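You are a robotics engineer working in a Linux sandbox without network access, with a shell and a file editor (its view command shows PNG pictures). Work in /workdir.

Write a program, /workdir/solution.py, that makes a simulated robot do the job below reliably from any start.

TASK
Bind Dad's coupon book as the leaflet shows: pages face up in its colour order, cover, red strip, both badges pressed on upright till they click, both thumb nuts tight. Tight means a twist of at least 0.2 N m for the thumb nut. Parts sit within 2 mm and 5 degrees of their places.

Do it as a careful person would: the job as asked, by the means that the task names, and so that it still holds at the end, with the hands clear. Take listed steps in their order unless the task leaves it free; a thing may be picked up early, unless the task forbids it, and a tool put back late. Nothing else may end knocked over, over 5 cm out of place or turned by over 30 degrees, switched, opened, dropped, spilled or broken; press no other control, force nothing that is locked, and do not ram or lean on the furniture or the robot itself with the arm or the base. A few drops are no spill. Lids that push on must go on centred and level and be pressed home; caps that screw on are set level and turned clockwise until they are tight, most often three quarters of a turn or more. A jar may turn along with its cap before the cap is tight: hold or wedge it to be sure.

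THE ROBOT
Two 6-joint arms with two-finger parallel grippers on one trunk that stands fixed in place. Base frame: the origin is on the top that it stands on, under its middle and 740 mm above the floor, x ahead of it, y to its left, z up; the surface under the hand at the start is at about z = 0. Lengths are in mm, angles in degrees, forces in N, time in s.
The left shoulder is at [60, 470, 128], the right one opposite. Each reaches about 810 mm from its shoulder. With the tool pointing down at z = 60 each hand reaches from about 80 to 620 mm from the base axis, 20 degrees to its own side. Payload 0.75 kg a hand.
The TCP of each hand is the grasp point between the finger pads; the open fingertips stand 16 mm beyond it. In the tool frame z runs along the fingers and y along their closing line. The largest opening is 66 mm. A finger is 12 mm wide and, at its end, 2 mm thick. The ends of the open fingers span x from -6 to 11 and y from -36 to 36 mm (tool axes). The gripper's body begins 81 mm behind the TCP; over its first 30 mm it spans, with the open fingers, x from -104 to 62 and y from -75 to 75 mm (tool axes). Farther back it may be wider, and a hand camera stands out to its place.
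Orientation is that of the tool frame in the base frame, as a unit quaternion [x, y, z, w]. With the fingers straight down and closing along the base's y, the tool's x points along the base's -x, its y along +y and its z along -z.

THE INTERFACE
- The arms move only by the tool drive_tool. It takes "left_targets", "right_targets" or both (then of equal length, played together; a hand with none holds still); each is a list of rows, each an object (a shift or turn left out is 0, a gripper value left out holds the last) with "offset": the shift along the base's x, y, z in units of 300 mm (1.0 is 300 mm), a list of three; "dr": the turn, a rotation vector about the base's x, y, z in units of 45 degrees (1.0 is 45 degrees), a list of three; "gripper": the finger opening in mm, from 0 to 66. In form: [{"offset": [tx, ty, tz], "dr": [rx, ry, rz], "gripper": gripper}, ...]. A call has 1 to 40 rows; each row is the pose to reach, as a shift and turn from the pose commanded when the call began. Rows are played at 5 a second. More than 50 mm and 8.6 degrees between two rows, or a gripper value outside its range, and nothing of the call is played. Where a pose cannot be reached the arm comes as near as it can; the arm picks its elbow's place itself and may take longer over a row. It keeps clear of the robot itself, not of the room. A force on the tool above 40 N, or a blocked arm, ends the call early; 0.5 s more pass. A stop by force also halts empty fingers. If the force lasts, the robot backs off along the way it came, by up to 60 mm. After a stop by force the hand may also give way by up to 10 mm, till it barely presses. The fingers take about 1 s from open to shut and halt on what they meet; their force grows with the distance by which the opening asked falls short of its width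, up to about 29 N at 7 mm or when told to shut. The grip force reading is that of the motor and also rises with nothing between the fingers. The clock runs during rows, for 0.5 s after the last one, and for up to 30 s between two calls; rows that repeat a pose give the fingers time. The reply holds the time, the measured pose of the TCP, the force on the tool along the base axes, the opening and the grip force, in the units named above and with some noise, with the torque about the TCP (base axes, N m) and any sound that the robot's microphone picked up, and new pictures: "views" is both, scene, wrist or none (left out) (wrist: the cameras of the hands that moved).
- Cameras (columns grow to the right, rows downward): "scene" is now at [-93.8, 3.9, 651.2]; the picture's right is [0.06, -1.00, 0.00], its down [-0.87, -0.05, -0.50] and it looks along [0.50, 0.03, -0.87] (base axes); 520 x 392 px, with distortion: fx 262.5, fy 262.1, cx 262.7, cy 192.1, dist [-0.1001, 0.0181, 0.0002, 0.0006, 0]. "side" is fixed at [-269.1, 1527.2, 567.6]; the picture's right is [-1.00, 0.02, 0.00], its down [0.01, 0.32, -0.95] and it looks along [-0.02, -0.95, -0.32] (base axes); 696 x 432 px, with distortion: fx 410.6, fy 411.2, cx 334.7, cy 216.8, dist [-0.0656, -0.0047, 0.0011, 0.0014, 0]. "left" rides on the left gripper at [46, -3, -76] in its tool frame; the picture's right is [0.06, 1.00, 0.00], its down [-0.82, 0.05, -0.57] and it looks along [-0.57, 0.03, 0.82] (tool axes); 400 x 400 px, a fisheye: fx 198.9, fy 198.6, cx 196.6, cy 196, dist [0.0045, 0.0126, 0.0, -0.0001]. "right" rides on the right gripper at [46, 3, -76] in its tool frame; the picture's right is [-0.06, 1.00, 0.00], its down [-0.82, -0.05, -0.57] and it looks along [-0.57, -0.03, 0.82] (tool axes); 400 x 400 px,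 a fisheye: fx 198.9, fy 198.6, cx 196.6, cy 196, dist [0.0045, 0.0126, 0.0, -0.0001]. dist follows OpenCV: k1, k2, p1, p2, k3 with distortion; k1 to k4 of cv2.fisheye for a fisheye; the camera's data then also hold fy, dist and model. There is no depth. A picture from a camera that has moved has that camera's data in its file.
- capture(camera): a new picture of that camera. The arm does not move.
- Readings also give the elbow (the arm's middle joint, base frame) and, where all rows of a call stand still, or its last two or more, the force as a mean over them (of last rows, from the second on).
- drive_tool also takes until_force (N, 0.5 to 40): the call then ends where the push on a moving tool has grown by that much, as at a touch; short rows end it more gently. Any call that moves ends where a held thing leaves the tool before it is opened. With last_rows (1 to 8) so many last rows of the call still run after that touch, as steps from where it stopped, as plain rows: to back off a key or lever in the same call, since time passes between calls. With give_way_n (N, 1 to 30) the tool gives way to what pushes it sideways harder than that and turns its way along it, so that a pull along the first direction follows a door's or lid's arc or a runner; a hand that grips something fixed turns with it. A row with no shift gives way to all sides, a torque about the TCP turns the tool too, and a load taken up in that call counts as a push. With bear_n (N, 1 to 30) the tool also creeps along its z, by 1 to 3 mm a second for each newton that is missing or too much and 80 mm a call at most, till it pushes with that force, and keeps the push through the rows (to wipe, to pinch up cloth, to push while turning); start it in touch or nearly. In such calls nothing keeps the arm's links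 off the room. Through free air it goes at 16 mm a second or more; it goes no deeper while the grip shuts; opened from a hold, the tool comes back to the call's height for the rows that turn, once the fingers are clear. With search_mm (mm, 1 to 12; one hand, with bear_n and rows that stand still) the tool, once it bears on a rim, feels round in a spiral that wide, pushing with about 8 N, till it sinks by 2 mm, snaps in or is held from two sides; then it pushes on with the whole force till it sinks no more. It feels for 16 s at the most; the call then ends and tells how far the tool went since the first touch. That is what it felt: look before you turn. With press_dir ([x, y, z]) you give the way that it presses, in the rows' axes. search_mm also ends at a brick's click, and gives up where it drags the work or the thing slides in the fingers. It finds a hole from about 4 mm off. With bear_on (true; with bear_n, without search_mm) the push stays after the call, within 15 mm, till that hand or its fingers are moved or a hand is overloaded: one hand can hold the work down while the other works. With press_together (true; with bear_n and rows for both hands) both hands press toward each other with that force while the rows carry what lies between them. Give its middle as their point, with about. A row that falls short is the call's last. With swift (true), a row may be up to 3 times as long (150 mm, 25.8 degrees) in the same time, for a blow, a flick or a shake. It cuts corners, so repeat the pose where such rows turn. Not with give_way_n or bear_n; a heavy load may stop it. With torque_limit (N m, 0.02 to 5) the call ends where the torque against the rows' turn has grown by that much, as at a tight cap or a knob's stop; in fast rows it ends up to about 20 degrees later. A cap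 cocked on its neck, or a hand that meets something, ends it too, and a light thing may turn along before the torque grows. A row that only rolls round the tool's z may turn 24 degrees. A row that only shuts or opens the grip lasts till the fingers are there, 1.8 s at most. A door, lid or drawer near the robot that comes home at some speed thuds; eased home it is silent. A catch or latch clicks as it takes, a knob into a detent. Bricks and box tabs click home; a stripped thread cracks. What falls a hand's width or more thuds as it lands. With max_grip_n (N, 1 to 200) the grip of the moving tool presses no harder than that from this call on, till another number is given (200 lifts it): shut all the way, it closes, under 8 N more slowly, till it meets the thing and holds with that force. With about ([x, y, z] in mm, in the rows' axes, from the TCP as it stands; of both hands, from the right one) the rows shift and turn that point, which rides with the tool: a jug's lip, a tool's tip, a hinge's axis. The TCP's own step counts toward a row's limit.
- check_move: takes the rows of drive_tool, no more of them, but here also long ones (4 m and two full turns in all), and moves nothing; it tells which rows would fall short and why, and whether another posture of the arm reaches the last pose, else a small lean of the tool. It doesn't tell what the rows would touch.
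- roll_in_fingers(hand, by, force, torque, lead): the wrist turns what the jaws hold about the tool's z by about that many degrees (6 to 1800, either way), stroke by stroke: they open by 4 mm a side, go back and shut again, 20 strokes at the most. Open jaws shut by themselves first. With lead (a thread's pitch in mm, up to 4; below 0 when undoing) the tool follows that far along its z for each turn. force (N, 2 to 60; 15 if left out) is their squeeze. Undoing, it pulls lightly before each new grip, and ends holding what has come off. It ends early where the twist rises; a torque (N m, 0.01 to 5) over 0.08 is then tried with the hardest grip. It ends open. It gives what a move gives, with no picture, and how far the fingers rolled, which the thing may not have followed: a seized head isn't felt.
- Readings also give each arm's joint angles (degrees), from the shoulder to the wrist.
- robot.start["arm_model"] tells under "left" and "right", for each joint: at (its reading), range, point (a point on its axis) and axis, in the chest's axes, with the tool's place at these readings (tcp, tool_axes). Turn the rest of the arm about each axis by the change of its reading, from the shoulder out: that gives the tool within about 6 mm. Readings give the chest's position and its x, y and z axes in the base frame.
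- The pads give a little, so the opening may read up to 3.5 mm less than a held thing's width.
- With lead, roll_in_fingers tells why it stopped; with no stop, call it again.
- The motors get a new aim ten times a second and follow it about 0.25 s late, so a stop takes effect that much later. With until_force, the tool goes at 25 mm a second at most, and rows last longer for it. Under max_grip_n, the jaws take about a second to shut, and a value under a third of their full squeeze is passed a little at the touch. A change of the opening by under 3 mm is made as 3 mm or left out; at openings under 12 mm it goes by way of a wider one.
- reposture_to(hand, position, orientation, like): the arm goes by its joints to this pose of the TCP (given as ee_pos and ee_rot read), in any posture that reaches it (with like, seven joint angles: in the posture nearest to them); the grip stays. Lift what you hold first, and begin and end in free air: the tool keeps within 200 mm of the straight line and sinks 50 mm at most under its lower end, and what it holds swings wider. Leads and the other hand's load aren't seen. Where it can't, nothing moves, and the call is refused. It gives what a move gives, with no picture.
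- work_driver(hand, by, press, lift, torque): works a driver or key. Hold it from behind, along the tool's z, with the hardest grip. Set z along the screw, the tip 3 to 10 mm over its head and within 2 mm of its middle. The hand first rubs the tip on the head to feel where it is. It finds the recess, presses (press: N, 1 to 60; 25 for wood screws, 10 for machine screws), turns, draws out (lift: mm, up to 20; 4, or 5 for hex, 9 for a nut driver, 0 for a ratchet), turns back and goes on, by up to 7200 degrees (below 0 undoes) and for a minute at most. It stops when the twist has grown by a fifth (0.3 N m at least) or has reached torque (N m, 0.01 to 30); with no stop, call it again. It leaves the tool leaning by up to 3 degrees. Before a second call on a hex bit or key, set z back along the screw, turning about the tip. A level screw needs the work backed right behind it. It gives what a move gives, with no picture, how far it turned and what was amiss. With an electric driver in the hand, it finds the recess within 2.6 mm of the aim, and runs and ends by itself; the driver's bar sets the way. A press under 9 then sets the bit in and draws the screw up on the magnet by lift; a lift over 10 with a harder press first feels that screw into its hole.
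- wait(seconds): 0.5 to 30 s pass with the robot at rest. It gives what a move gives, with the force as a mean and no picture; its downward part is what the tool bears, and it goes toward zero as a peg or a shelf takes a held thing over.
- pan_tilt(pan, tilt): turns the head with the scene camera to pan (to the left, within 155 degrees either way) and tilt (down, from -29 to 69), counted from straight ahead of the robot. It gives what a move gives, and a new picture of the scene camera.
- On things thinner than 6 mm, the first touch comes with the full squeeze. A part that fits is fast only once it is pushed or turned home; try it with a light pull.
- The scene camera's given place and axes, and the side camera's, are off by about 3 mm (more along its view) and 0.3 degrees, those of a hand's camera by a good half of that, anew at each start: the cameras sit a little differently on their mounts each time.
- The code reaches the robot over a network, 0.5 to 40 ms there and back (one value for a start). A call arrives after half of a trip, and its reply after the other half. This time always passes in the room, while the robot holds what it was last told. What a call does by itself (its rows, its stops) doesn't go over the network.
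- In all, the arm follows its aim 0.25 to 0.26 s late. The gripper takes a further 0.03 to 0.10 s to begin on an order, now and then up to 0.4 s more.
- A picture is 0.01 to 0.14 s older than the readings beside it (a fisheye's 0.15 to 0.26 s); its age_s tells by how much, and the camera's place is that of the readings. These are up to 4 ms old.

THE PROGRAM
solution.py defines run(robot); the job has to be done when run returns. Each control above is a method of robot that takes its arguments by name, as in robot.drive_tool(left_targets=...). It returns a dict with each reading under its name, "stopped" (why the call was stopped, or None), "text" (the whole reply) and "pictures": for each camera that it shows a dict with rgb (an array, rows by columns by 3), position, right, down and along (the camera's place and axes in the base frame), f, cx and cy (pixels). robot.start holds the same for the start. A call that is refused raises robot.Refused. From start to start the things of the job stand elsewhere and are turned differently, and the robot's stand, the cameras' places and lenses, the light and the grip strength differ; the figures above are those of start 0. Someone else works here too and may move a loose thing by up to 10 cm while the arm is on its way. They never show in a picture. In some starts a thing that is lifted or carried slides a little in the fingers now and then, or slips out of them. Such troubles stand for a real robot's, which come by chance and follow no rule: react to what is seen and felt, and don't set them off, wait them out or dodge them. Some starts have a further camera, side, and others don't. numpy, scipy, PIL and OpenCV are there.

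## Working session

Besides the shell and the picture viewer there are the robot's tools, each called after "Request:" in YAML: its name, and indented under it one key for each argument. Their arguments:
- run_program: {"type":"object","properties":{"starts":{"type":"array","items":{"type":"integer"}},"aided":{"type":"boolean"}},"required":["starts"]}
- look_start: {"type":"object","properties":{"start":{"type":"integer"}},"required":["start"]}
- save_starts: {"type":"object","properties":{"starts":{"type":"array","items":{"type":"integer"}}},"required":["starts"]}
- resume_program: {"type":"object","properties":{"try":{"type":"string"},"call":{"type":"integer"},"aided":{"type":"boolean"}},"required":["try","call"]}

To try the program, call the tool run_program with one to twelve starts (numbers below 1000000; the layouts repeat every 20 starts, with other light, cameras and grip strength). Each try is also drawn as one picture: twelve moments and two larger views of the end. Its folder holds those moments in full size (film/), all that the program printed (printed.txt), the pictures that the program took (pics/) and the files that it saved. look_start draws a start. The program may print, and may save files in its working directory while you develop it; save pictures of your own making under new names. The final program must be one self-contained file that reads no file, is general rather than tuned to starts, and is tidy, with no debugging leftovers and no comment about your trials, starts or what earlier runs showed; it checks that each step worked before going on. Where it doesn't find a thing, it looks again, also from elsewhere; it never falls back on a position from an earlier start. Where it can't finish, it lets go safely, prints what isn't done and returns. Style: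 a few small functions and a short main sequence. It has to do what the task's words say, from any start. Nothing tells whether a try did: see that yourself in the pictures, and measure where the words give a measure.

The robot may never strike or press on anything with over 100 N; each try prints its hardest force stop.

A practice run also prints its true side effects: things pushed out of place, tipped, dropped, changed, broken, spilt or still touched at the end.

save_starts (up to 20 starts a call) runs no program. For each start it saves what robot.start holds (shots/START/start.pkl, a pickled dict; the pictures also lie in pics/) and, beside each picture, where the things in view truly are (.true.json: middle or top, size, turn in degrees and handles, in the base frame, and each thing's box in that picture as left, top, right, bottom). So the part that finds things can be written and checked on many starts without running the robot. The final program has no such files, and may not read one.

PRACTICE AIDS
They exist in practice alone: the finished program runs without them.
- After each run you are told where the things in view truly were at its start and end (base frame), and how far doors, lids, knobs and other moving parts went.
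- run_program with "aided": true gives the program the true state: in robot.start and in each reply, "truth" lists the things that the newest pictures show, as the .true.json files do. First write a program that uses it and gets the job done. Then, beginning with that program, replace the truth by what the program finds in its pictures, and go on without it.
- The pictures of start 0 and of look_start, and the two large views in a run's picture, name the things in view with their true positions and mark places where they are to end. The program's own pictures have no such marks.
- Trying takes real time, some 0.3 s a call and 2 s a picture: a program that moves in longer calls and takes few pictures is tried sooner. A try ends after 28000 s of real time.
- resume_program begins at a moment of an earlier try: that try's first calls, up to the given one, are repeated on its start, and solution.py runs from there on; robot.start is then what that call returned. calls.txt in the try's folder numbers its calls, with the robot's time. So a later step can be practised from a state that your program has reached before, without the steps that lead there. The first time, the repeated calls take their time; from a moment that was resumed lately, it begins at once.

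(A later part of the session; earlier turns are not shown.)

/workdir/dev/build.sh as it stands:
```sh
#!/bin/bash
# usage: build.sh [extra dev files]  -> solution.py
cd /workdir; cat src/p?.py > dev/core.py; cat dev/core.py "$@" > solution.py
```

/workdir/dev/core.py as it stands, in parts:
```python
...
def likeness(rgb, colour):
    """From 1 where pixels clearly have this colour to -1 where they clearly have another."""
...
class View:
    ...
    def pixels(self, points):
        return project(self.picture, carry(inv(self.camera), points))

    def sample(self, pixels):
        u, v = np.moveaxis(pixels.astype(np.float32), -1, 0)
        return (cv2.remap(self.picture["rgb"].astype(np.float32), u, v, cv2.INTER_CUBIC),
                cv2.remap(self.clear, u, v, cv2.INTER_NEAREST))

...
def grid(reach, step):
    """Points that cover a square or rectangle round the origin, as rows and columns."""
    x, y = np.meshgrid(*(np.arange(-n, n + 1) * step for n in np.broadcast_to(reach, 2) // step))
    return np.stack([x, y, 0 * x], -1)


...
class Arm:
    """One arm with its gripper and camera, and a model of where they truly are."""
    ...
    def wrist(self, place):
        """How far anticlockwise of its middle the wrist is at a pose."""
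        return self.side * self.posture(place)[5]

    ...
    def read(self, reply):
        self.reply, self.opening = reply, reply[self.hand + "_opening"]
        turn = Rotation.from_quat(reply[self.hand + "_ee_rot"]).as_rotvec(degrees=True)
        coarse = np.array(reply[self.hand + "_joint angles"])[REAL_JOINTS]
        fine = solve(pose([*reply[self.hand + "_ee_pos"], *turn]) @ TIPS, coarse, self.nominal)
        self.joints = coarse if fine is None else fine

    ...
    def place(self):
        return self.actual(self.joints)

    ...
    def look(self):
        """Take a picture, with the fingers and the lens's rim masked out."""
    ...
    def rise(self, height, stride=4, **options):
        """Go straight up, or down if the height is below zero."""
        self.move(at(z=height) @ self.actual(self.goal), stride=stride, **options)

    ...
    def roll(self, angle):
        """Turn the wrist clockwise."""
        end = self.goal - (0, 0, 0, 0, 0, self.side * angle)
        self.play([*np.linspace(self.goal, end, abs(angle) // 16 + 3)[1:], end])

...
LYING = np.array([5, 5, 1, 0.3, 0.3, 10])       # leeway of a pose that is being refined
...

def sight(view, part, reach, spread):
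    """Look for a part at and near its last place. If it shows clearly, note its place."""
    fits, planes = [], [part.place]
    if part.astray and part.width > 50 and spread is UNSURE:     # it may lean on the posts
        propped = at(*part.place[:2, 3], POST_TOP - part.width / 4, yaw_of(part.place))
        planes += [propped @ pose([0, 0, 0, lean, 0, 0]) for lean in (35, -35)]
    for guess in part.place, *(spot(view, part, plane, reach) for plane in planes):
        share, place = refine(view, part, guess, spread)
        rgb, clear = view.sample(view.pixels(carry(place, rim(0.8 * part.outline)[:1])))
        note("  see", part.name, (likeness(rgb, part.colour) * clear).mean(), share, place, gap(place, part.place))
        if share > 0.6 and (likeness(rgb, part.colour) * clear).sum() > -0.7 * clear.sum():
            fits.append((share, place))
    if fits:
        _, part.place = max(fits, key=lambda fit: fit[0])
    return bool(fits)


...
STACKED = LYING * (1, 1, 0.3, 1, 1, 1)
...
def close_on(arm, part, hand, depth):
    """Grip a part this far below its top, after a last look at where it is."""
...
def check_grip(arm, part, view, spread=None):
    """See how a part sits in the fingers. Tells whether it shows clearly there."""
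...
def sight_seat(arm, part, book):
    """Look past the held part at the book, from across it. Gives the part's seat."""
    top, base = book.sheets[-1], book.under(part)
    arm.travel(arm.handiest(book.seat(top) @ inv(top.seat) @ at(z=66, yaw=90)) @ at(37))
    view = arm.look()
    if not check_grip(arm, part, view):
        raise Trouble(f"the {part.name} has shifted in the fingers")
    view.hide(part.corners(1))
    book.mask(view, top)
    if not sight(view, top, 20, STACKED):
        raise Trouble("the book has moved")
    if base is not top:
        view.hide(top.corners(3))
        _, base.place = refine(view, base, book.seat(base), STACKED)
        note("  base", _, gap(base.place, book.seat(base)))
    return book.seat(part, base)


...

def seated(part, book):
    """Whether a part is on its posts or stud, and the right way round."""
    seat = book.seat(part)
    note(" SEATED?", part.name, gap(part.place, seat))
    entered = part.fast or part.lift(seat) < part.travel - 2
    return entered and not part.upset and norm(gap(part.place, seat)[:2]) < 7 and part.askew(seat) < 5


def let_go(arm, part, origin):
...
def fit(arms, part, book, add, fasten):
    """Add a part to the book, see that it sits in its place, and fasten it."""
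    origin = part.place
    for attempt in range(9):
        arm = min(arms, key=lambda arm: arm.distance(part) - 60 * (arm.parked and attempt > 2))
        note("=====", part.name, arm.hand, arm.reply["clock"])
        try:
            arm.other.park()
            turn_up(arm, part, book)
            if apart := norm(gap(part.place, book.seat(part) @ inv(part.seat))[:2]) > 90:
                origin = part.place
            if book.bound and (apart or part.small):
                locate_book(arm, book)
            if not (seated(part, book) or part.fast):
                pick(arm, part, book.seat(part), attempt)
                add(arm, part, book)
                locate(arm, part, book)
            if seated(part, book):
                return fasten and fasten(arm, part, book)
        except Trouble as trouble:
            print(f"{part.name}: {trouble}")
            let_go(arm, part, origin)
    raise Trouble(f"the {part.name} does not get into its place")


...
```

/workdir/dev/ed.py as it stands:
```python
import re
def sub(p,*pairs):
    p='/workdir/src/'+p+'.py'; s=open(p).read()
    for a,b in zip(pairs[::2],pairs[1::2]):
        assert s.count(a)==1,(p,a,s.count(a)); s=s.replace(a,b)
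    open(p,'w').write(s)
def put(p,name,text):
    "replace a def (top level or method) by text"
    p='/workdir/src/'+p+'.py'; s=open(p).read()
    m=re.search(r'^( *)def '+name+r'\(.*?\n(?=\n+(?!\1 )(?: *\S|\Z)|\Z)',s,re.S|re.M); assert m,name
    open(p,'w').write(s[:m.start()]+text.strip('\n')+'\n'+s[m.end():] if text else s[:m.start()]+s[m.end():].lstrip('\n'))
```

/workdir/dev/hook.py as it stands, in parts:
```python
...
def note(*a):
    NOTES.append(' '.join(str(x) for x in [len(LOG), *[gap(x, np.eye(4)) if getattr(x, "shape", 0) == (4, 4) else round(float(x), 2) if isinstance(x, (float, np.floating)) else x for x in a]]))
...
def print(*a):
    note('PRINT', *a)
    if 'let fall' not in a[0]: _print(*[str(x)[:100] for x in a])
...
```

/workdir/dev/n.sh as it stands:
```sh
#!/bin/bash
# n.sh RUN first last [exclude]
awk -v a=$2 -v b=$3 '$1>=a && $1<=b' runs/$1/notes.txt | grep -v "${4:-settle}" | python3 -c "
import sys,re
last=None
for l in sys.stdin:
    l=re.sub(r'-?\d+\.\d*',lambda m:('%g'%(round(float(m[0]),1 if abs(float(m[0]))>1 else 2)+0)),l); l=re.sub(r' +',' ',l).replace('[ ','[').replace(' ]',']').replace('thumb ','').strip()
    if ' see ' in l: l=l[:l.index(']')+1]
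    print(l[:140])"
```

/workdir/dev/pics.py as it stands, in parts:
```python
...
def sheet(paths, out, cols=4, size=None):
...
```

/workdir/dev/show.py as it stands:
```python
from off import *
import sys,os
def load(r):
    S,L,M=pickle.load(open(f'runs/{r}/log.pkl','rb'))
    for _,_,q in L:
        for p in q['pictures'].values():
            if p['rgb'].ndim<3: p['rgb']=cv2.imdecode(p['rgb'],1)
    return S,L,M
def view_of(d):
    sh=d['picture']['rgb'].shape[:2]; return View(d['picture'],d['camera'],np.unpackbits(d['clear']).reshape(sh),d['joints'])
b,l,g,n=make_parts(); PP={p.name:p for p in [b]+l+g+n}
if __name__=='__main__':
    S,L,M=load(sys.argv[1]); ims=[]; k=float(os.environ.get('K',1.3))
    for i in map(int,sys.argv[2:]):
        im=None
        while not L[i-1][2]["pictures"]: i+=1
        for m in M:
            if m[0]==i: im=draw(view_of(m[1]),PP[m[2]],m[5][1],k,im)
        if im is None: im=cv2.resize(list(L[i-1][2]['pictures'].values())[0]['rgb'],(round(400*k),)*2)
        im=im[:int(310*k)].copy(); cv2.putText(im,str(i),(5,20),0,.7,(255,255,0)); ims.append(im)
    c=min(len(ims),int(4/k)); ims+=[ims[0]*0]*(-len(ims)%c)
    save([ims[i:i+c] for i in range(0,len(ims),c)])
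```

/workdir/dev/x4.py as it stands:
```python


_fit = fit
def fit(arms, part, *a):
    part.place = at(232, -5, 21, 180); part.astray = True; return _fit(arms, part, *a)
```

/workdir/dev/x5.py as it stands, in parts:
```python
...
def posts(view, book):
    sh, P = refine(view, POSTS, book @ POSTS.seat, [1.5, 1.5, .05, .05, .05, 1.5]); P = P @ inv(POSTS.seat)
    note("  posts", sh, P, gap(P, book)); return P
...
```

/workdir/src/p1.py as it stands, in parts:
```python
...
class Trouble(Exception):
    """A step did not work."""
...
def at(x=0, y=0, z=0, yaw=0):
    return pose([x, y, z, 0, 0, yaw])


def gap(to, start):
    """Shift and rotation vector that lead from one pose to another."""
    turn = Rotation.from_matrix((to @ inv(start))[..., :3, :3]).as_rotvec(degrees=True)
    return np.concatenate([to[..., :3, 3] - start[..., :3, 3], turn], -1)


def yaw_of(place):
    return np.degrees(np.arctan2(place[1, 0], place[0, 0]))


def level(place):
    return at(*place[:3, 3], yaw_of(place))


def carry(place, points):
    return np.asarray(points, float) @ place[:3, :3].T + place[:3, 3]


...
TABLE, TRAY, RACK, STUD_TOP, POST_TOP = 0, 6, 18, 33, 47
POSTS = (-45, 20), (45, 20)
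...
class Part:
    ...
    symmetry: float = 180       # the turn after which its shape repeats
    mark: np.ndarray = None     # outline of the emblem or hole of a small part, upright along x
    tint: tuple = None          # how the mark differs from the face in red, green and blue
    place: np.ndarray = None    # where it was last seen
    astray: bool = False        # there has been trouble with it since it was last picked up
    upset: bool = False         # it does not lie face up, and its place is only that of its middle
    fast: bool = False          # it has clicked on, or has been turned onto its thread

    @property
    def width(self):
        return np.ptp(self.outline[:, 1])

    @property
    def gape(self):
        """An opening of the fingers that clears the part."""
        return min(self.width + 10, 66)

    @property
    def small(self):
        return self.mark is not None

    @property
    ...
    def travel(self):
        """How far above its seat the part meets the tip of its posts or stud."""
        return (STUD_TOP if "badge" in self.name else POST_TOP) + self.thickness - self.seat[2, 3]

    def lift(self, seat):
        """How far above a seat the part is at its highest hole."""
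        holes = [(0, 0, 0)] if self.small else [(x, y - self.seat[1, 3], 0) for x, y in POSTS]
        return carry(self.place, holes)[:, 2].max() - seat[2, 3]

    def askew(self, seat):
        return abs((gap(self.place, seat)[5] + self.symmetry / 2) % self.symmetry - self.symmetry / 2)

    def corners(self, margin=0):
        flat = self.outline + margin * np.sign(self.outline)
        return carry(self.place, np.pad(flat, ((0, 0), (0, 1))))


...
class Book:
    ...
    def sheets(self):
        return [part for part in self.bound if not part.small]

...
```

```bash
cd /workdir; dev/n.sh 037_start101 0 40 "facing\| see " | cut -c1-110 | uniq | head -40
```

```text
0 CHECKPOINT 1
0 ===== red page right 291.4
5 measured red page 0.94 [227.5 1.1 31.4] 179.5 [0.62 38.4]
5 SEATED? red page [-7.7 0.85 20 -42.1 0.81 -0.24]
5 PRINT red page: [229 1 71] is out of the right arm's reach
5 ===== red page left 297.3
10 measured red page 0.94 [230.5 2 30.8] 179.4 [-0.38 38.5]
10 SEATED? red page [-4.7 1.8 19.3 -42.2 -0.13 -0.64]
10 LIFT red page 33.1 [-4.7 1.8 19.3 -42.2 -0.13 -0.64]
13 settle [-0.29 -1.7 2.4 -0.34 -0.39 0.16]
14 settle [-1.5 -1.1 -0.45 -0.23 0.07 -0.06]
15 settle [0.01 -0.27 -0.58 0.11 -0.04 0.05]
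15 sink 6.6 0.58 3.5
16 sink 2.9 3.5 9.4
17 sink 2.8 6.3 14.6
18 bear 11 [-1.4, 1.5, 8.1] [230.9 -12.1 45.7]
24 measured red page 0.89 [230.3 0.83 30] 179.6 [-0.55 37.7]
24 LIFT red page 32.2 [-4.9 0.56 18.6 -41.1 -0.37 -0.52]
27 settle [-0.38 -1.2 -0.28 0.11 0.07 0]
28 settle [-1.1 1.1 -0.39 0.34 -0.15 -0.11]
29 settle [-1.9 1 1.3 -0.12 -0.04 0.12]
30 settle [0.29 -0.78 0.83 -0.12 0.18 0]
30 sink 5.2 -0.83 -0.1
31 sink 2 1.1 4.7
32 sink 1.9 3 5.2
33 sink 1.7 4.7 10.6
34 bear 11 [2.6, -8.5, 13] [230.5 -12.4 43.5]
40 measured red page 0.89 [232.2 -4.5 30.1] 179.6 [-0.42 38]
40 LIFT red page 32.2 [-3 -4.8 18.6 -41.6 -0.23 -0.5]
```

```bash
cd /workdir; PYTHONPATH=$PYTHONPATH:dev python3 - <<'EOF'
from ed import *
sub('p5','''    entered = part.fast or part.lift(seat) < part.travel - 2
    return entered and not part.upset and norm(gap(part.place, seat)[:2]) < 7 and part.askew(seat) < 5
''','''    x, y, _, *lean, _ = gap(part.place, level(part.place) @ at(*(inv(level(part.place)) @ seat)[:3, 3]))
''')
put('p5','seated','''def seated(part, book):
    """Whether a part is on its posts or stud, and the right way round."""
    seat = book.seat(part)
    note(" SEATED?", part.name, gap(part.place, seat))
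    face_up = not part.upset and part.place[2, 2] > np.cos(np.radians(25))
    entered = part.fast or part.lift(seat) < part.travel - 2
    return face_up and entered and norm(gap(part.place, seat)[:2]) < 7 and part.askew(seat) < 5
''')
EOF
grep -h "LIFT" runs/03[01]*/notes.txt runs/02[89]*/notes.txt | python3 -c "
import sys,numpy as np
A=[(l[:l.index('[')],np.array(l[l.index('[')+1:l.index(']')].split(),float)) for l in sys.stdin]
A.sort(key=lambda a:-np.hypot(*a[1][3:5])); print(len(A)); [print(*a) for a in A[:6]]"
UPTO=2 python3 dev/resume.py 035_start101 1 dev/x4.py
```

```text
319
133  LIFT orange page 20.28  [  1.43  -1.48  11.79 -24.23   0.57  -0.2 ]
90  LIFT red page 22.8  [  1.49  -1.72  14.17 -23.47  -1.12  -0.39]
93  LIFT red page 21.65  [  1.73  -1.84  13.62 -23.35  -0.31  -0.35]
94  LIFT red page 21.26  [  1.    -1.48  13.37 -23.05   0.25  -0.18]
93  LIFT red page 19.78  [ -0.18  -0.99  12.15 -22.36   0.2   -0.35]
117  LIFT red page 21.37  [  1.11  -1.97  13.79 -22.14   0.03  -0.39]
resume at call 75
```

Request:
resume_program:
  try: "035_start101"
  call: 127

```text
start 101: the program ran to its end; ended at 428 s after 60 calls; force stops 0; side effects: none; picture: runs/038_start101/film.png
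truly, at the start (base frame, mm): book back board middle [250.0, -65.0, 23.0], turned -1.0 degrees; coupon page middle [335.0, 332.0, 20.0], turned -91.0 degrees; coupon page middle [369.0, 193.0, 20.0], turned -1.0 degrees; coupon page middle [433.0, -323.0, 20.0], turned -89.0 degrees; coupon page middle [245.0, 334.0, 20.0], turned -91.0 degrees; coupon page middle [253.0, -327.0, 20.0], turned -89.0 degrees; coupon page middle [425.0, 331.0, 20.0], turned -91.0 degrees; book front board middle [343.0, -319.0, 22.0], turned -89.0 degrees; spine strip middle [340.0, -212.0, 21.0], turned 1.0 degrees; star badge middle [233.0, 195.0, 11.0], turned -91.0 degrees; thumb nut middle [216.0, -192.0, 13.0], turned -51.0 degrees; heart badge middle [439.0, -159.0, 11.0], turned -89.0 degrees; thumb nut middle [334.0, -161.0, 13.0], turned -89.0 degrees; cover tray middle [341.0, -274.0, 9.0], turned -89.0 degrees; page tray middle [335.0, 288.0, 9.0], turned -91.0 degrees; coupon book leaflet middle [622.0, 21.0, 133.0], turned -89.0 degrees
truly, at the end (base frame, mm): book back board middle [232.0, -36.0, 23.0], turned 180.0 degrees; coupon page middle [233.0, -22.0, 10.0], turned -180.0 degrees; coupon page middle [368.0, 193.0, 20.0], turned -1.0 degrees; coupon page middle [433.0, -323.0, 20.0], turned -89.0 degrees; coupon page middle [245.0, 334.0, 20.0], turned -91.0 degrees; coupon page middle [253.0, -327.0, 20.0], turned -89.0 degrees; coupon page middle [425.0, 331.0, 20.0], turned -91.0 degrees; book front board middle [343.0, -319.0, 22.0], turned -89.0 degrees; spine strip middle [340.0, -212.0, 21.0], turned 1.0 degrees; star badge middle [233.0, 195.0, 11.0], turned -91.0 degrees; thumb nut middle [216.0, -192.0, 13.0], turned -51.0 degrees; heart badge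 middle [439.0, -159.0, 11.0], turned -89.0 degrees; thumb nut middle [334.0, -161.0, 13.0], turned -89.0 degrees; cover tray middle [341.0, -274.0, 9.0], turned -89.0 degrees; page tray middle [335.0, 288.0, 9.0], turned -91.0 degrees; coupon book leaflet middle [622.0, 21.0, 133.0], turned -89.0 degrees
red page: [229.   1.  71.] is out of the right arm's reach
red page: the fingers missed the red page
```

```bash
cd /workdir; dev/n.sh 038_start101 6 60 "facing\| see " | cut -c1-110 | uniq | head -40
```

```text
10 measured red page 0.93 [230.5 2 30.8] 179.6 [-0.33 38.3]
10 SEATED? red page [-4.7 1.8 19.4 -42 -0.13 -0.5]
15 settle [-2.6 -7.6 0.43 -1.2 0.72 -0.99]
16 settle [-2.5 -2.5 1.4 -0.72 0.06 -0.5]
17 settle [-1.3 -1.5 0.52 -0.27 0.26 -0.33]
18 settle [0.8 0.87 -0.61 -0.11 -0.04 0.15]
18 sink 13.8 0.61 3.7
20 gripped red page 5.1 [-2.1 -4.2 3.5 0.31 0.32 179.4]
20 PRINT red page: the fingers missed the red page
22 ===== red page left 351.1
26 measured red page 0.97 [233.3 -19 12.2] -179.7 [-0.28 0.54]
26 SEATED? red page [-1.9 -19.2 0.71 0 0 0.4]
31 settle [-0.1 -0.61 0.07 0.34 -0.16 0.36]
31 sink 13.6 -0.07 3.2
32 sink 3.3 3.2 4.2
33 sink 2.7 5.9 12
34 ease [3, -8.5, 6.6] [220 -21.6 9]
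35 gripped red page 57 [13 2.8 3.6 0.27 2.1 -179.1]
38 held red page 0.95 [13.1 0.38 3 0.78 1.8 -179.1]
41 settle [-0.06 -3.6 2.8 1 -0.18 0.12]
42 settle [-0.07 2.7 -4.2 1 0.03 -0.1]
43 settle [0.62 1.2 -3.8 0.78 0.15 0.13]
44 settle [1.4 1.1 0.41 0.44 -0.09 -0.09]
45 settle [0.84 -0.51 0.32 0.21 0.14 0.25]
46 settle [-0.88 0.39 -0.86 0.21 0.13 -0.09]
47 settle [-1.4 2.1 -0.15 0.1 -0.1 -0.09]
48 settle [0.79 -0.06 0.24 -0.01 -0.1 0.03]
48 sink 8.8 -0.24 3.8
49 sink 2.1 1.9 4.2
51 held red page 0.96 [12.9 0.18 3.2 0.53 2.4 -179.2]
51 PROBE red page -8.1 [-0.27 -0.07 -8.2 0.24 0.25 -0.1]
51 sink 29.2 0.95 3.3
52 sink 16.1 1.8 4.2
53 sink 1.6 1.3 3.9
60 measured red page 0.96 [238.8 -19.8 11.8] -179.2 [-0.44 0.29]
60 SEATED? red page [0.28 -0.47 0.29 0 0 0.05]
60 LIFT red page 0.29 [0.28 -0.47 0.29 0 0 0.05]
```

```bash
cd /workdir; dev/n.sh 038_start101 38 38 | cut -c1-110; python3 - <<'EOF'
import glob,re,collections,numpy as np
R=collections.defaultdict(list)
for f in glob.glob('runs/03[01]*/notes.txt')+glob.glob('runs/029*/notes.txt'):
    N=open(f).read().split('\n')
    for i,l in enumerate(N[:-2]):
        if '  held ' in l and ' see ' in N[i+1] and N[i+1].split()[0]==l.split()[0]:
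            g=[re.match(r'\d+ +see (\D+) (-?[\d.]+) ([\d.]+) ',x) for x in N[i+1:i+3]]
            g=[x for x in g if x]
            if g: R[g[0][1]].append(max(float(x[3]) for x in g))
for k,v in R.items(): print(k,len(v),sorted(v)[:6],np.median(v))
EOF
K=2 PYTHONPATH=$PYTHONPATH:dev python3 dev/show.py 038_start101 38 58
```

```text
38 held red page 0.95 [13.1 0.38 3 0.78 1.8 -179.1]
38 see back board -0.1 0.35 [232.2 -0.28 8.4 -2.2 -0.62 -179.3]
38 see back board 0.25 0.62 [232.6 -19.4 8.5 -2.2 -0.57 -179.2]
back board 42 [0.84, 0.84, 0.85, 0.86, 0.88, 0.89] 0.93
red page 44 [0.88, 0.88, 0.88, 0.89, 0.89, 0.9] 0.91
orange page 41 [0.91, 0.92, 0.92, 0.92, 0.92, 0.93] 0.95
yellow page 65 [0.89, 0.89, 0.89, 0.9, 0.9, 0.9] 0.93
green page 41 [0.91, 0.92, 0.92, 0.92, 0.92, 0.93] 0.94
blue page 65 [0.91, 0.91, 0.91, 0.91, 0.91, 0.92] 0.94
white page 41 [0.93, 0.93, 0.93, 0.93, 0.94, 0.94] 0.94
cover 37 [0.87, 0.88, 0.89, 0.91, 0.92, 0.92] 0.96
strip 177 [0.5, 0.57, 0.6, 0.63, 0.63, 0.63] 1.0
```

View /workdir/v/a.png

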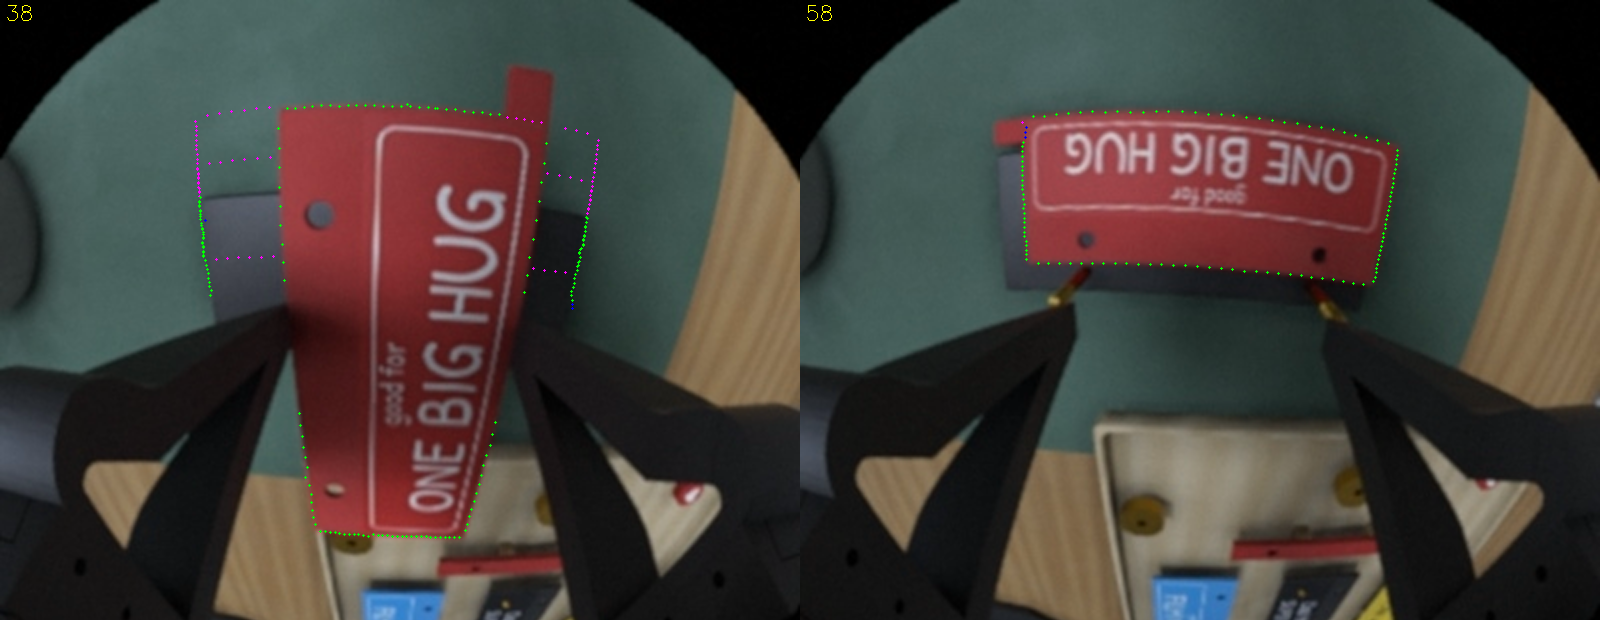

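```bash
cd /workdir; PYTHONPATH=$PYTHONPATH:dev python3 - <<'EOF'
from show import *
import glob,collections
np.set_printoptions(precision=2, suppress=True, linewidth=200)
names=list(PP); R=collections.defaultdict(list)
for f in sorted(glob.glob('runs/03[0145678]*/log.pkl')):
    r=f.split('/')[1]
    try: S,L,M=load(r)
    except Exception as e: continue
    for l in open(f.replace('log.pkl','notes.txt')):
        if ' LIFT ' in l:
            c=int(l.split()[0]); ms=[m for m in M if m[0]==c]
            if not ms: continue
            m=max(ms,key=lambda m:m[5][0]); leaf=PP[m[2]]; sheet=PP[names[names.index(m[2])-1]]; view=view_of(m[1]); place=m[5][1]
            if abs(yaw_of(place))<90: place=place@at(yaw=180)
            rgb, clear = view.sample(view.pixels(carry(place @ at(0, leaf.width / 2 + 7, -leaf.thickness), grid((60, 2), 1))))
            R[m[2]].append((round(float((likeness(rgb, sheet.colour) * clear).sum()/clear.sum()),2),r[1:3]+r[9:],c))
for k,v in R.items(): print(k,len(v),sorted(v)[-5:])
EOF
```

```text
red page 39 [(-0.9, '3164', 90), (-0.64, '37101', 66), (-0.6, '37101', 52), (0.65, '38101', 60), (0.74, '37101', 79)]
orange page 25 [(-1.0, '35106', 167), (-1.0, '35110', 289), (-1.0, '35114', 129), (-1.0, '35116', 333), (-1.0, '35119', 152)]
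yellow page 25 [(-1.0, '35106', 231), (-1.0, '35110', 329), (-1.0, '35114', 187), (-1.0, '35116', 396), (-1.0, '35119', 209)]
green page 25 [(-1.0, '35106', 290), (-1.0, '35110', 369), (-1.0, '35114', 274), (-1.0, '35116', 433), (-1.0, '35119', 246)]
blue page 26 [(-1.0, '35106', 327), (-1.0, '35110', 406), (-1.0, '35114', 308), (-1.0, '35116', 468), (-1.0, '35119', 283)]
white page 31 [(-1.0, '35114', 391), (-1.0, '35116', 506), (-1.0, '35116', 517), (-1.0, '35119', 337), (-1.0, '35119', 349)]
cover 29 [(-1.0, '35106', 446), (-1.0, '35110', 511), (-1.0, '35114', 436), (-1.0, '35116', 553), (-1.0, '35119', 440)]
strip 34 [(-0.98, '35110', 638), (-0.97, '35114', 470), (-0.94, '35116', 625), (-0.92, '35116', 613), (-0.87, '3174', 356)]
```

```bash
cd /workdir; PYTHONPATH=$PYTHONPATH:dev python3 - <<'EOF'
from ed import *
put('p5','seated','''def covers(view, leaf, sheet):
    """Whether a leaf hides the sheet under it at the spine, as it does not if it lies beside the posts."""
    band = carry(leaf.place @ at(0, leaf.width / 2 + 7, -leaf.thickness), grid((60, 2), 1))
    rgb, clear = view.sample(view.pixels(band))
    note("  covers", (likeness(rgb, sheet.colour) * clear).mean())
    return (likeness(rgb, sheet.colour) * clear).sum() < 0


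def seated(arm, part, book):
    """Whether a part that has just been measured is on its posts or stud, and the right way round."""
    seat = book.seat(part)
    note(" SEATED?", part.name, gap(part.place, seat))
    face_up = not part.upset and part.place[2, 2] > np.cos(np.radians(32))
    entered = part.fast or part.lift(seat) < part.travel - 2
    if not (face_up and entered and norm(gap(part.place, seat)[:2]) < 7 and part.askew(seat) < 5):
        return False
    return part.small or not book.bound or covers(arm.look(), part, book.sheets[-1])
''')
sub('p5','if not (seated(part, book) or part.fast):','if not (part.fast or seated(arm, part, book)):','if seated(part, book):','if seated(arm, part, book):',
'''    if not sight(view, top, 20, STACKED):
''','''    reach, least = (40, 0.75) if top.broad else (20, 0.6)
    if not sight(view, top, reach, STACKED, least):
''')
sub('p4','def sight(view, part, reach, spread):','def sight(view, part, reach, spread, least=0.6):','if share > 0.6 and (like','if share > least and (like','part.astray and part.width > 50','part.astray and part.broad')
sub('p1','''    @property
    def plain(self):''','''    @property
    def broad(self):
        return self.width > 50

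    @property
    def plain(self):''')
EOF
A=$(grep "===== orange" runs/035_start116/notes.txt | sed -n 2p | cut -d' ' -f1); K=1.3 PYTHONPATH=$PYTHONPATH:dev python3 dev/show.py 035_start116 134 137 149; dev/n.sh 035_start116 135 335 "facing\| see \|settle\|sink\|measured\|SEARCH\|TEXT" | cut -c1-100 | head -24
```

```text
145 ease [-4.7, -4.5, 13.3] [253.1 -11 24.2]
145 PRINT orange page: something beside the orange page is in the way
145 ===== orange page right 340.1
205 PRINT orange page: the orange page is not to be seen
205 ===== orange page right 475.9
265 PRINT orange page: the orange page is not to be seen
265 ===== orange page right 616.6
299 TRUTH orange page False [145.7 -22.4 14] [[[149, -28, 13], 0, -67]]
305 SEATED? orange page [8 -4 -0.07 0 0 95.1]
313 ease [0.6, 1, 5.4] [145.4 -21 11.4]
314 gripped orange page 56.9 [-1.8 0.34 2.7 -0.6 0.34 -179.8]
317 held orange page 0.96 [-1.1 -0.08 2.6 -0.84 0.36 -179.8]
325 held orange page 0.96 [-1.2 -0.14 2.6 -0.72 0.08 -179.8]
325 PROBE orange page -6.4 [0.59 -0.47 -6.6 -0.24 -0.23 0]
333 TRUTH orange page False [138.2 -19.5 14.1] [[[134, -20, 13], 0, -162]]
333 SEATED? orange page [0.26 -0.61 0.02 0 0 0.01]
333 LIFT orange page 0.02 [0.26 -0.61 0.02 0 0 0.01]
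333 CHECKPOINT 3
333 ===== yellow page right 759.5
```

View /workdir/v/a.png

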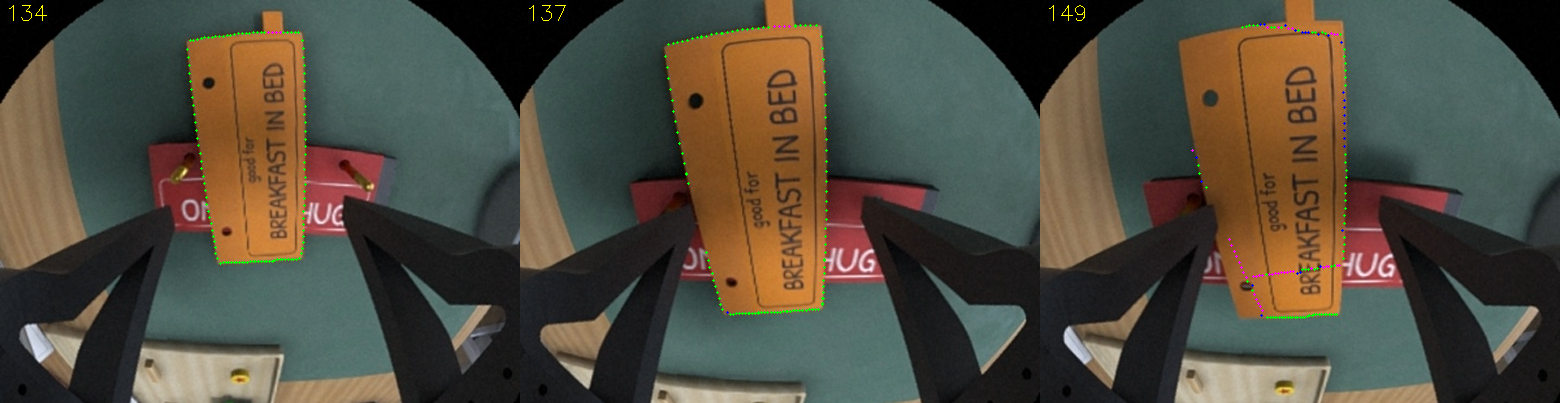

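```bash
cd /workdir; PYTHONPATH=$PYTHONPATH:dev python3 - <<'EOF'
from ed import *
put('p5','pick','''def choose_hold(arm, part, seat, attempt):
    """A pose of the hand on a part: another at each attempt, clear of the posts, and handy for the seat."""
    def meets_post(hold):
        book_in_hand = inv(part.place @ hold) @ seat @ inv(part.seat)
        x, y, _ = abs(carry(book_in_hand, [(*post, POST_TOP) for post in POSTS])).T
        return part.astray and any((x < 26) & (abs(y - part.gape / 2 - 7) < 13))

    if part.small:
        ways = [at(yaw=15)] + [at(yaw=yaw - yaw_of(part.place)) for yaw in (90, 45, 0, -45)]
    else:
        ways = [at(shift) for shift in (0, 0, 16, -16, 30, -30)]
    hold = min(np.roll(ways, -attempt, 0), key=meets_post)
    hold = min(hold, hold @ at(yaw=180),
               key=lambda hold: max(abs(arm.wrist(place @ hold)) for place in (part.place, seat)))
    return part.place @ hold @ at(1.5)


def pick(arm, part, hand):
    """Take a part with the hand in a given pose, and lift it."""
    on_rack = not part.small and abs(part.corners()[:, 2] - part.thickness - RACK).max() < 2.2
    arm.travel(at(z=40) @ hand)
    close_on(arm, part, hand, 9 if on_rack else max(6, part.thickness - 2.5))
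    if part.small:
        check_grip(arm, part, arm.look(), LYING)
    arm.rise(25, 6)
    part.astray = False
''')
sub('p5','pick(arm, part, book.seat(part), attempt)','pick(arm, part, choose_hold(arm, part, book.seat(part), attempt))')
EOF
grep -B4 "is out of the" runs/035_start106/notes.txt runs/035_start119/notes.txt | grep "TRUTH\|out of the" | cut -c1-160 | head -4;  A=$(grep "PRINT star badge: the star badge has shifted" runs/035_start119/notes.txt | head -1 | cut -d' ' -f1); dev/n.sh 035_start119 $((A-20)) $((A+330)) "facing\| see \|settle\|sink\|measured\|SEARCH\|TEXT\|ease\|SEATED\|=====\|bear" | cut -c1-100 | head -50
```

```text
runs/035_start106/notes.txt:556 PRINT star badge: [231.  96.  70.] is out of the right arm's reach
runs/035_start119/notes.txt:730 PRINT heart badge: [386.  32.  70.] is out of the right arm's reach
runs/035_start119/notes.txt:1348 PRINT second thumb nut: [381. -13. 128.] is out of the right arm's reach
runs/035_start119/notes.txt:1385 PRINT second thumb nut: [382. -13. 128.] is out of the right arm's reach
504 gripped star badge 20.6 [-2.5 -0.77 5.5 -0.02 0.05 -14.9]
505 held star badge 1 [-2.5 0.1 5.4 -0.02 0.06 -14.5]
508 held star badge 1 [-2.4 0.11 5.3 -0.02 0.07 -14.5]
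508 base 1 [-0.03 0.02 0.06 0.01 0 -0.16]
517 held star badge 0.58 [-2.1 0.11 5.8 -0.02 0.07 -16.4]
517 PROBE star badge 0.29 [1.1 -2.9 0.29 -0.58 -0.66 -0.31]
520 held star badge 0.53 [-2.4 0.09 5 -0.02 0.08 -15.3]
520 PRINT star badge: the star badge has shifted in the fingers
522 DROP [253.7 169.1 75.3]
533 glimpse star badge [247 129.2 13.2] [-1.2 0.24 0.53 0.55 0.48 -0.06 0.33 1.4] [0.89 0.82 0.95 0.
533 TRUTH star badge True [247 129.2 13.2] [[[244, 120, 5], 180, -118]]
535 glimpse star badge [248 128.2 13.2] [0 0] [0.7]
541 took star badge 0 [1.2 2 -1.9 0.18 0 -90.1] 4.3
550 glimpse star badge [247.5 126.9 8.2] [-0.74 -0.27 -0.43 0.35 -0.22 -0.23 0.19 0.46] [0.94 0.84 0
550 TRUTH star badge True [247.5 126.9 8.2] [[[244, 120, 5], 180, -118]]
552 glimpse star badge [247.5 126.9 8.2] [0 0] [0.69]
557 took star badge 19.4 [-0.52 -2.6 -2.3 -0.08 0.01 -90.1] 4.1
572 glimpse star badge [18.8 201.9 9.6] [-0.39 0.01 0.19 -0.11 -0.13 0.11 0.49 0.23] [0.93 0.83 0.8 
572 TRUTH star badge True [18.8 201.9 9.6] [[[15, 195, 5], 180, -27]]
574 glimpse star badge [17.8 201.9 9.6] [0 0] [0.65]
580 took star badge 19.1 [-1.7 0.58 -2.1 0.17 37.9 -0.09] 3.7
594 glimpse star badge [12.4 204.1 12.9] [0.41 0.29 0.12 0.12 -0.52 -0.81 -0.77 0.03] [0.47 0.69 0.6
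594 TRUTH star badge True [12.4 204.1 12.9] [[[10, 198, 11], 82, -110]]
596 glimpse star badge [11.4 204.1 12.9] [0 0] [0.68]
602 took star badge 20.3 [-1.4 0.67 -0.96 -0.18 37.8 0.37] 3.3
611 TRUTH star badge False [15.7 206.1 8] [[[12, 200, 5], 0, -164]]
623 gripped star badge 20.6 [-0.36 0.59 5.2 0.24 -0.15 87.8]
624 held star badge 1 [0.4 0.05 5.2 0.24 -0.14 87.7]
627 held star badge 1 [0.4 0.06 5.2 0.25 -0.14 87.9]
627 base 0.99 [0.09 0.7 -0.07 -0.01 0 -0.38]
634 held star badge 1 [-0.18 0.06 4.9 0.26 -0.13 89.6]
634 PROBE star badge -2.8 [1.7 -0.78 -2.8 -0.19 -0.22 1.6]
637 DROP [275 -4 67.9]
638 PRINT star badge: let fall
645 TRUTH star badge False [283.1 6.6 37.9] [[[284, 0, 33], 0, 131]]
659 gripped star badge 20.9 [-4 0.1 3.7 -0.34 0.14 -111.5]
660 held star badge 0.97 [-4.3 0 3.7 -0.34 0.15 -113.6]
663 held star badge 0.95 [-4.2 -0.02 3.2 -0.35 0.16 -113.2]
663 base 0.91 [0.17 0.57 0.2 0 0.03 -0.45]
670 held star badge 1 [-3.8 -0.03 2.8 -0.36 0.17 -113.8]
670 PROBE star badge -3.5 [1.2 1.6 -3.5 0.55 -0.33 -0.56]
675 PRESSED True
679 TRUTH star badge False [294.4 17.4 37.9] [[[296, 11, 33], 0, 108]]
679 CHECKPOINT 10
683 TRUTH heart badge False [457.2 -158.3 14.1] [[[455, -167, 11], 0, -90]]
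694 gripped heart badge 20.6 [-1.4 -0.95 5.1 -0.07 -0.03 -15.4]
695 held heart badge 0.9 [-1.4 0.13 5.2 -0.07 -0.04 -16.1]
698 DROP [348.9 -57.1 73.9]
699 PRINT heart badge: let fall
705 TRUTH heart badge False [354 -60.9 8.8] [[[354, -68, 5], 0, -98]]
```

```bash
cd /workdir; dev/n.sh 035_start101 100 125 "facing\| see \|measured" | cut -c1-100 | tail -16; dev/n.sh 031_start62 108 117 "facing\| see \|measured" | cut -c1-100 | tail -6;  dev/n.sh 031_start77 195 204 "facing\| see \|measured" | cut -c1-100 | tail -6; dev/n.sh 031_start77 415 430 "facing\| see \|measured" | cut -c1-100 | tail -8; dev/n.sh 030_start43 345 356 "facing\| see \|measured" | cut -c1-100 | tail -6
```

```text
103 TRUTH red page False [302.5 211.9 24.8] [[[304, 203, 22], 0, -90]]
107 SEATED? red page [64.8 211.3 14.4 0 0 89.9]
112 settle [-0.92 -0.02 1.5 0.07 0.37 0.03]
112 sink 12.2 -1.5 4.5
113 sink 3.3 1.8 9.9
114 sink 3.3 5.1 11.7
115 ease [4.5, -5.8, 9.2] [303.1 211.8 22.2]
116 gripped red page 56.7 [-0.26 -0.54 2.9 -1.1 -0.2 0.19]
119 held red page 0.96 [0.37 0.26 2.8 -1.1 -0.18 -0.22]
122 settle [-2 0.62 -0.04 0.81 0.86 -0.29]
123 settle [-0.73 0.79 0.11 0.25 0.39 0.29]
124 settle [-0.56 -0.17 -0.18 0.03 0.16 0.29]
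125 PRINT red page: stopped in row 7 (left hand): the held thing left the tool
108 gripped orange page 56.9 [-0.75 -0.52 8.5 0.15 0.16 0.24]
111 held orange page 0.92 [-1.2 0.25 8.6 0.06 0.01 0.03]
114 settle [1.1 1.4 -3.5 0.13 -0.45 0.22]
115 settle [-0.67 -0.83 4.2 -0.44 0.25 -0.24]
116 settle [-1 0.24 0.32 0.02 0.12 -0.01]
197 held green page 0.95 [-1.4 0.07 9.2 0.11 0.55 -179.8]
200 settle [1.9 -2 0.65 0.26 -0.04 0.16]
201 settle [-1.3 -0.17 -1.3 -0.2 -0.01 -0.22]
202 settle [0.63 1.8 -3.4 0.26 0.09 0.23]
203 settle [1.4 0.71 -3.4 0.13 -0.25 -0.11]
423 settle [1.1 1.9 -0.68 0.23 0.2 0.21]
424 settle [-1.4 -0.96 1.9 -0.13 -0.12 -0.2]
425 settle [0.61 -1.9 1.8 -0.09 0.13 -0.12]
426 settle [0 -0.8 -0.65 0.12 -0.15 0.11]
426 sink 9.7 0.66 5.4
427 sink 6.9 7.5 10.5
428 held star badge 0.89 [-2.4 -0.01 4.2 0.26 0.59 -26.7]
428 PROBE star badge -0.96 [1.7 -0.1 -0.96 -0.3 -0.12 -0.05]
351 settle [-0.99 0.49 1.9 -0.13 0.17 -0.17]
352 settle [-0.05 0.44 -0.27 -0.01 0.06 -0.16]
352 sink 9.3 0.27 4.3
353 sink 6.6 6.9 14
354 held white page 0.96 [-2.5 0.05 3.4 1.4 0.38 179.8]
354 PROBE white page -0.56 [0.87 -1.7 -0.84 -0.8 0.05 -0.05]
```

```bash
cd /workdir; cat > dev/x2.py <<'EOF'


RNG = []; DROPS = {}; NOW = [None]
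_play, _travel, _settle, _fit, _locate, _tighten = Arm.play, Arm.travel, Arm.settle, fit, locate, tighten
def chance(self, p):
    if not RNG: RNG.append(np.random.default_rng(int(self.robot.start['pictures']['left']['rgb'].sum())))
    self.drop = self.held is not None and DROPS.get(NOW[0].name, 0) < 1 and RNG[0].random() < p
def travel(self, target, **o):
    chance(self, 0.25); _travel(self, target, **o); self.drop = False
def settle(self, *a):
    chance(self, 0.5); _settle(self, *a); self.drop = False
def play(self, path, **o):
    if getattr(self, 'drop', False) and len(path) > 9:
        self.drop = False; DROPS[NOW[0].name] = DROPS.get(NOW[0].name, 0) + 1
        k = RNG[0].integers(3, len(path) - 2)
        _play(self, path[:k], **o); _play(self, path[k:k + 2], gripper=min(66, self.opening + 10))
        note('DROP', self.place[:3, 3])
        raise Trouble('let fall')
    return _play(self, path, **o)
Arm.play, Arm.travel, Arm.settle = play, travel, settle
def fit(arms, part, *a):
    NOW[0] = part; return _fit(arms, part, *a)
def locate(arm, part, book):
    _locate(arm, part, book)
    key = 'thumb nut' if 'nut' in part.name else 'page' if 'page' in part.name else 'front' if part.name == 'cover' else part.name
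    T = arm.reply.get('truth') or []; T = T if isinstance(T, list) else T['things']
    T = sorted([t for t in T if key in t['name']], key=lambda t: norm(np.array(t['centre']) - part.place[:3, 3]))
    if part is NOW[0]: note('TRUTH', part.name, part.upset, part.place[:3, 3], [[t[k] for k in ('centre', 'tilt', 'yaw')] for t in T[:1]])
def tighten(arm, nut, book):
    if arm.side > 0: note('LEFT TIGHTEN'); _tighten(arm, nut, book)
EOF
dev/build.sh dev/x2.py dev/hook.py; python3 -c "import solution"
```

```text
(no output)
```

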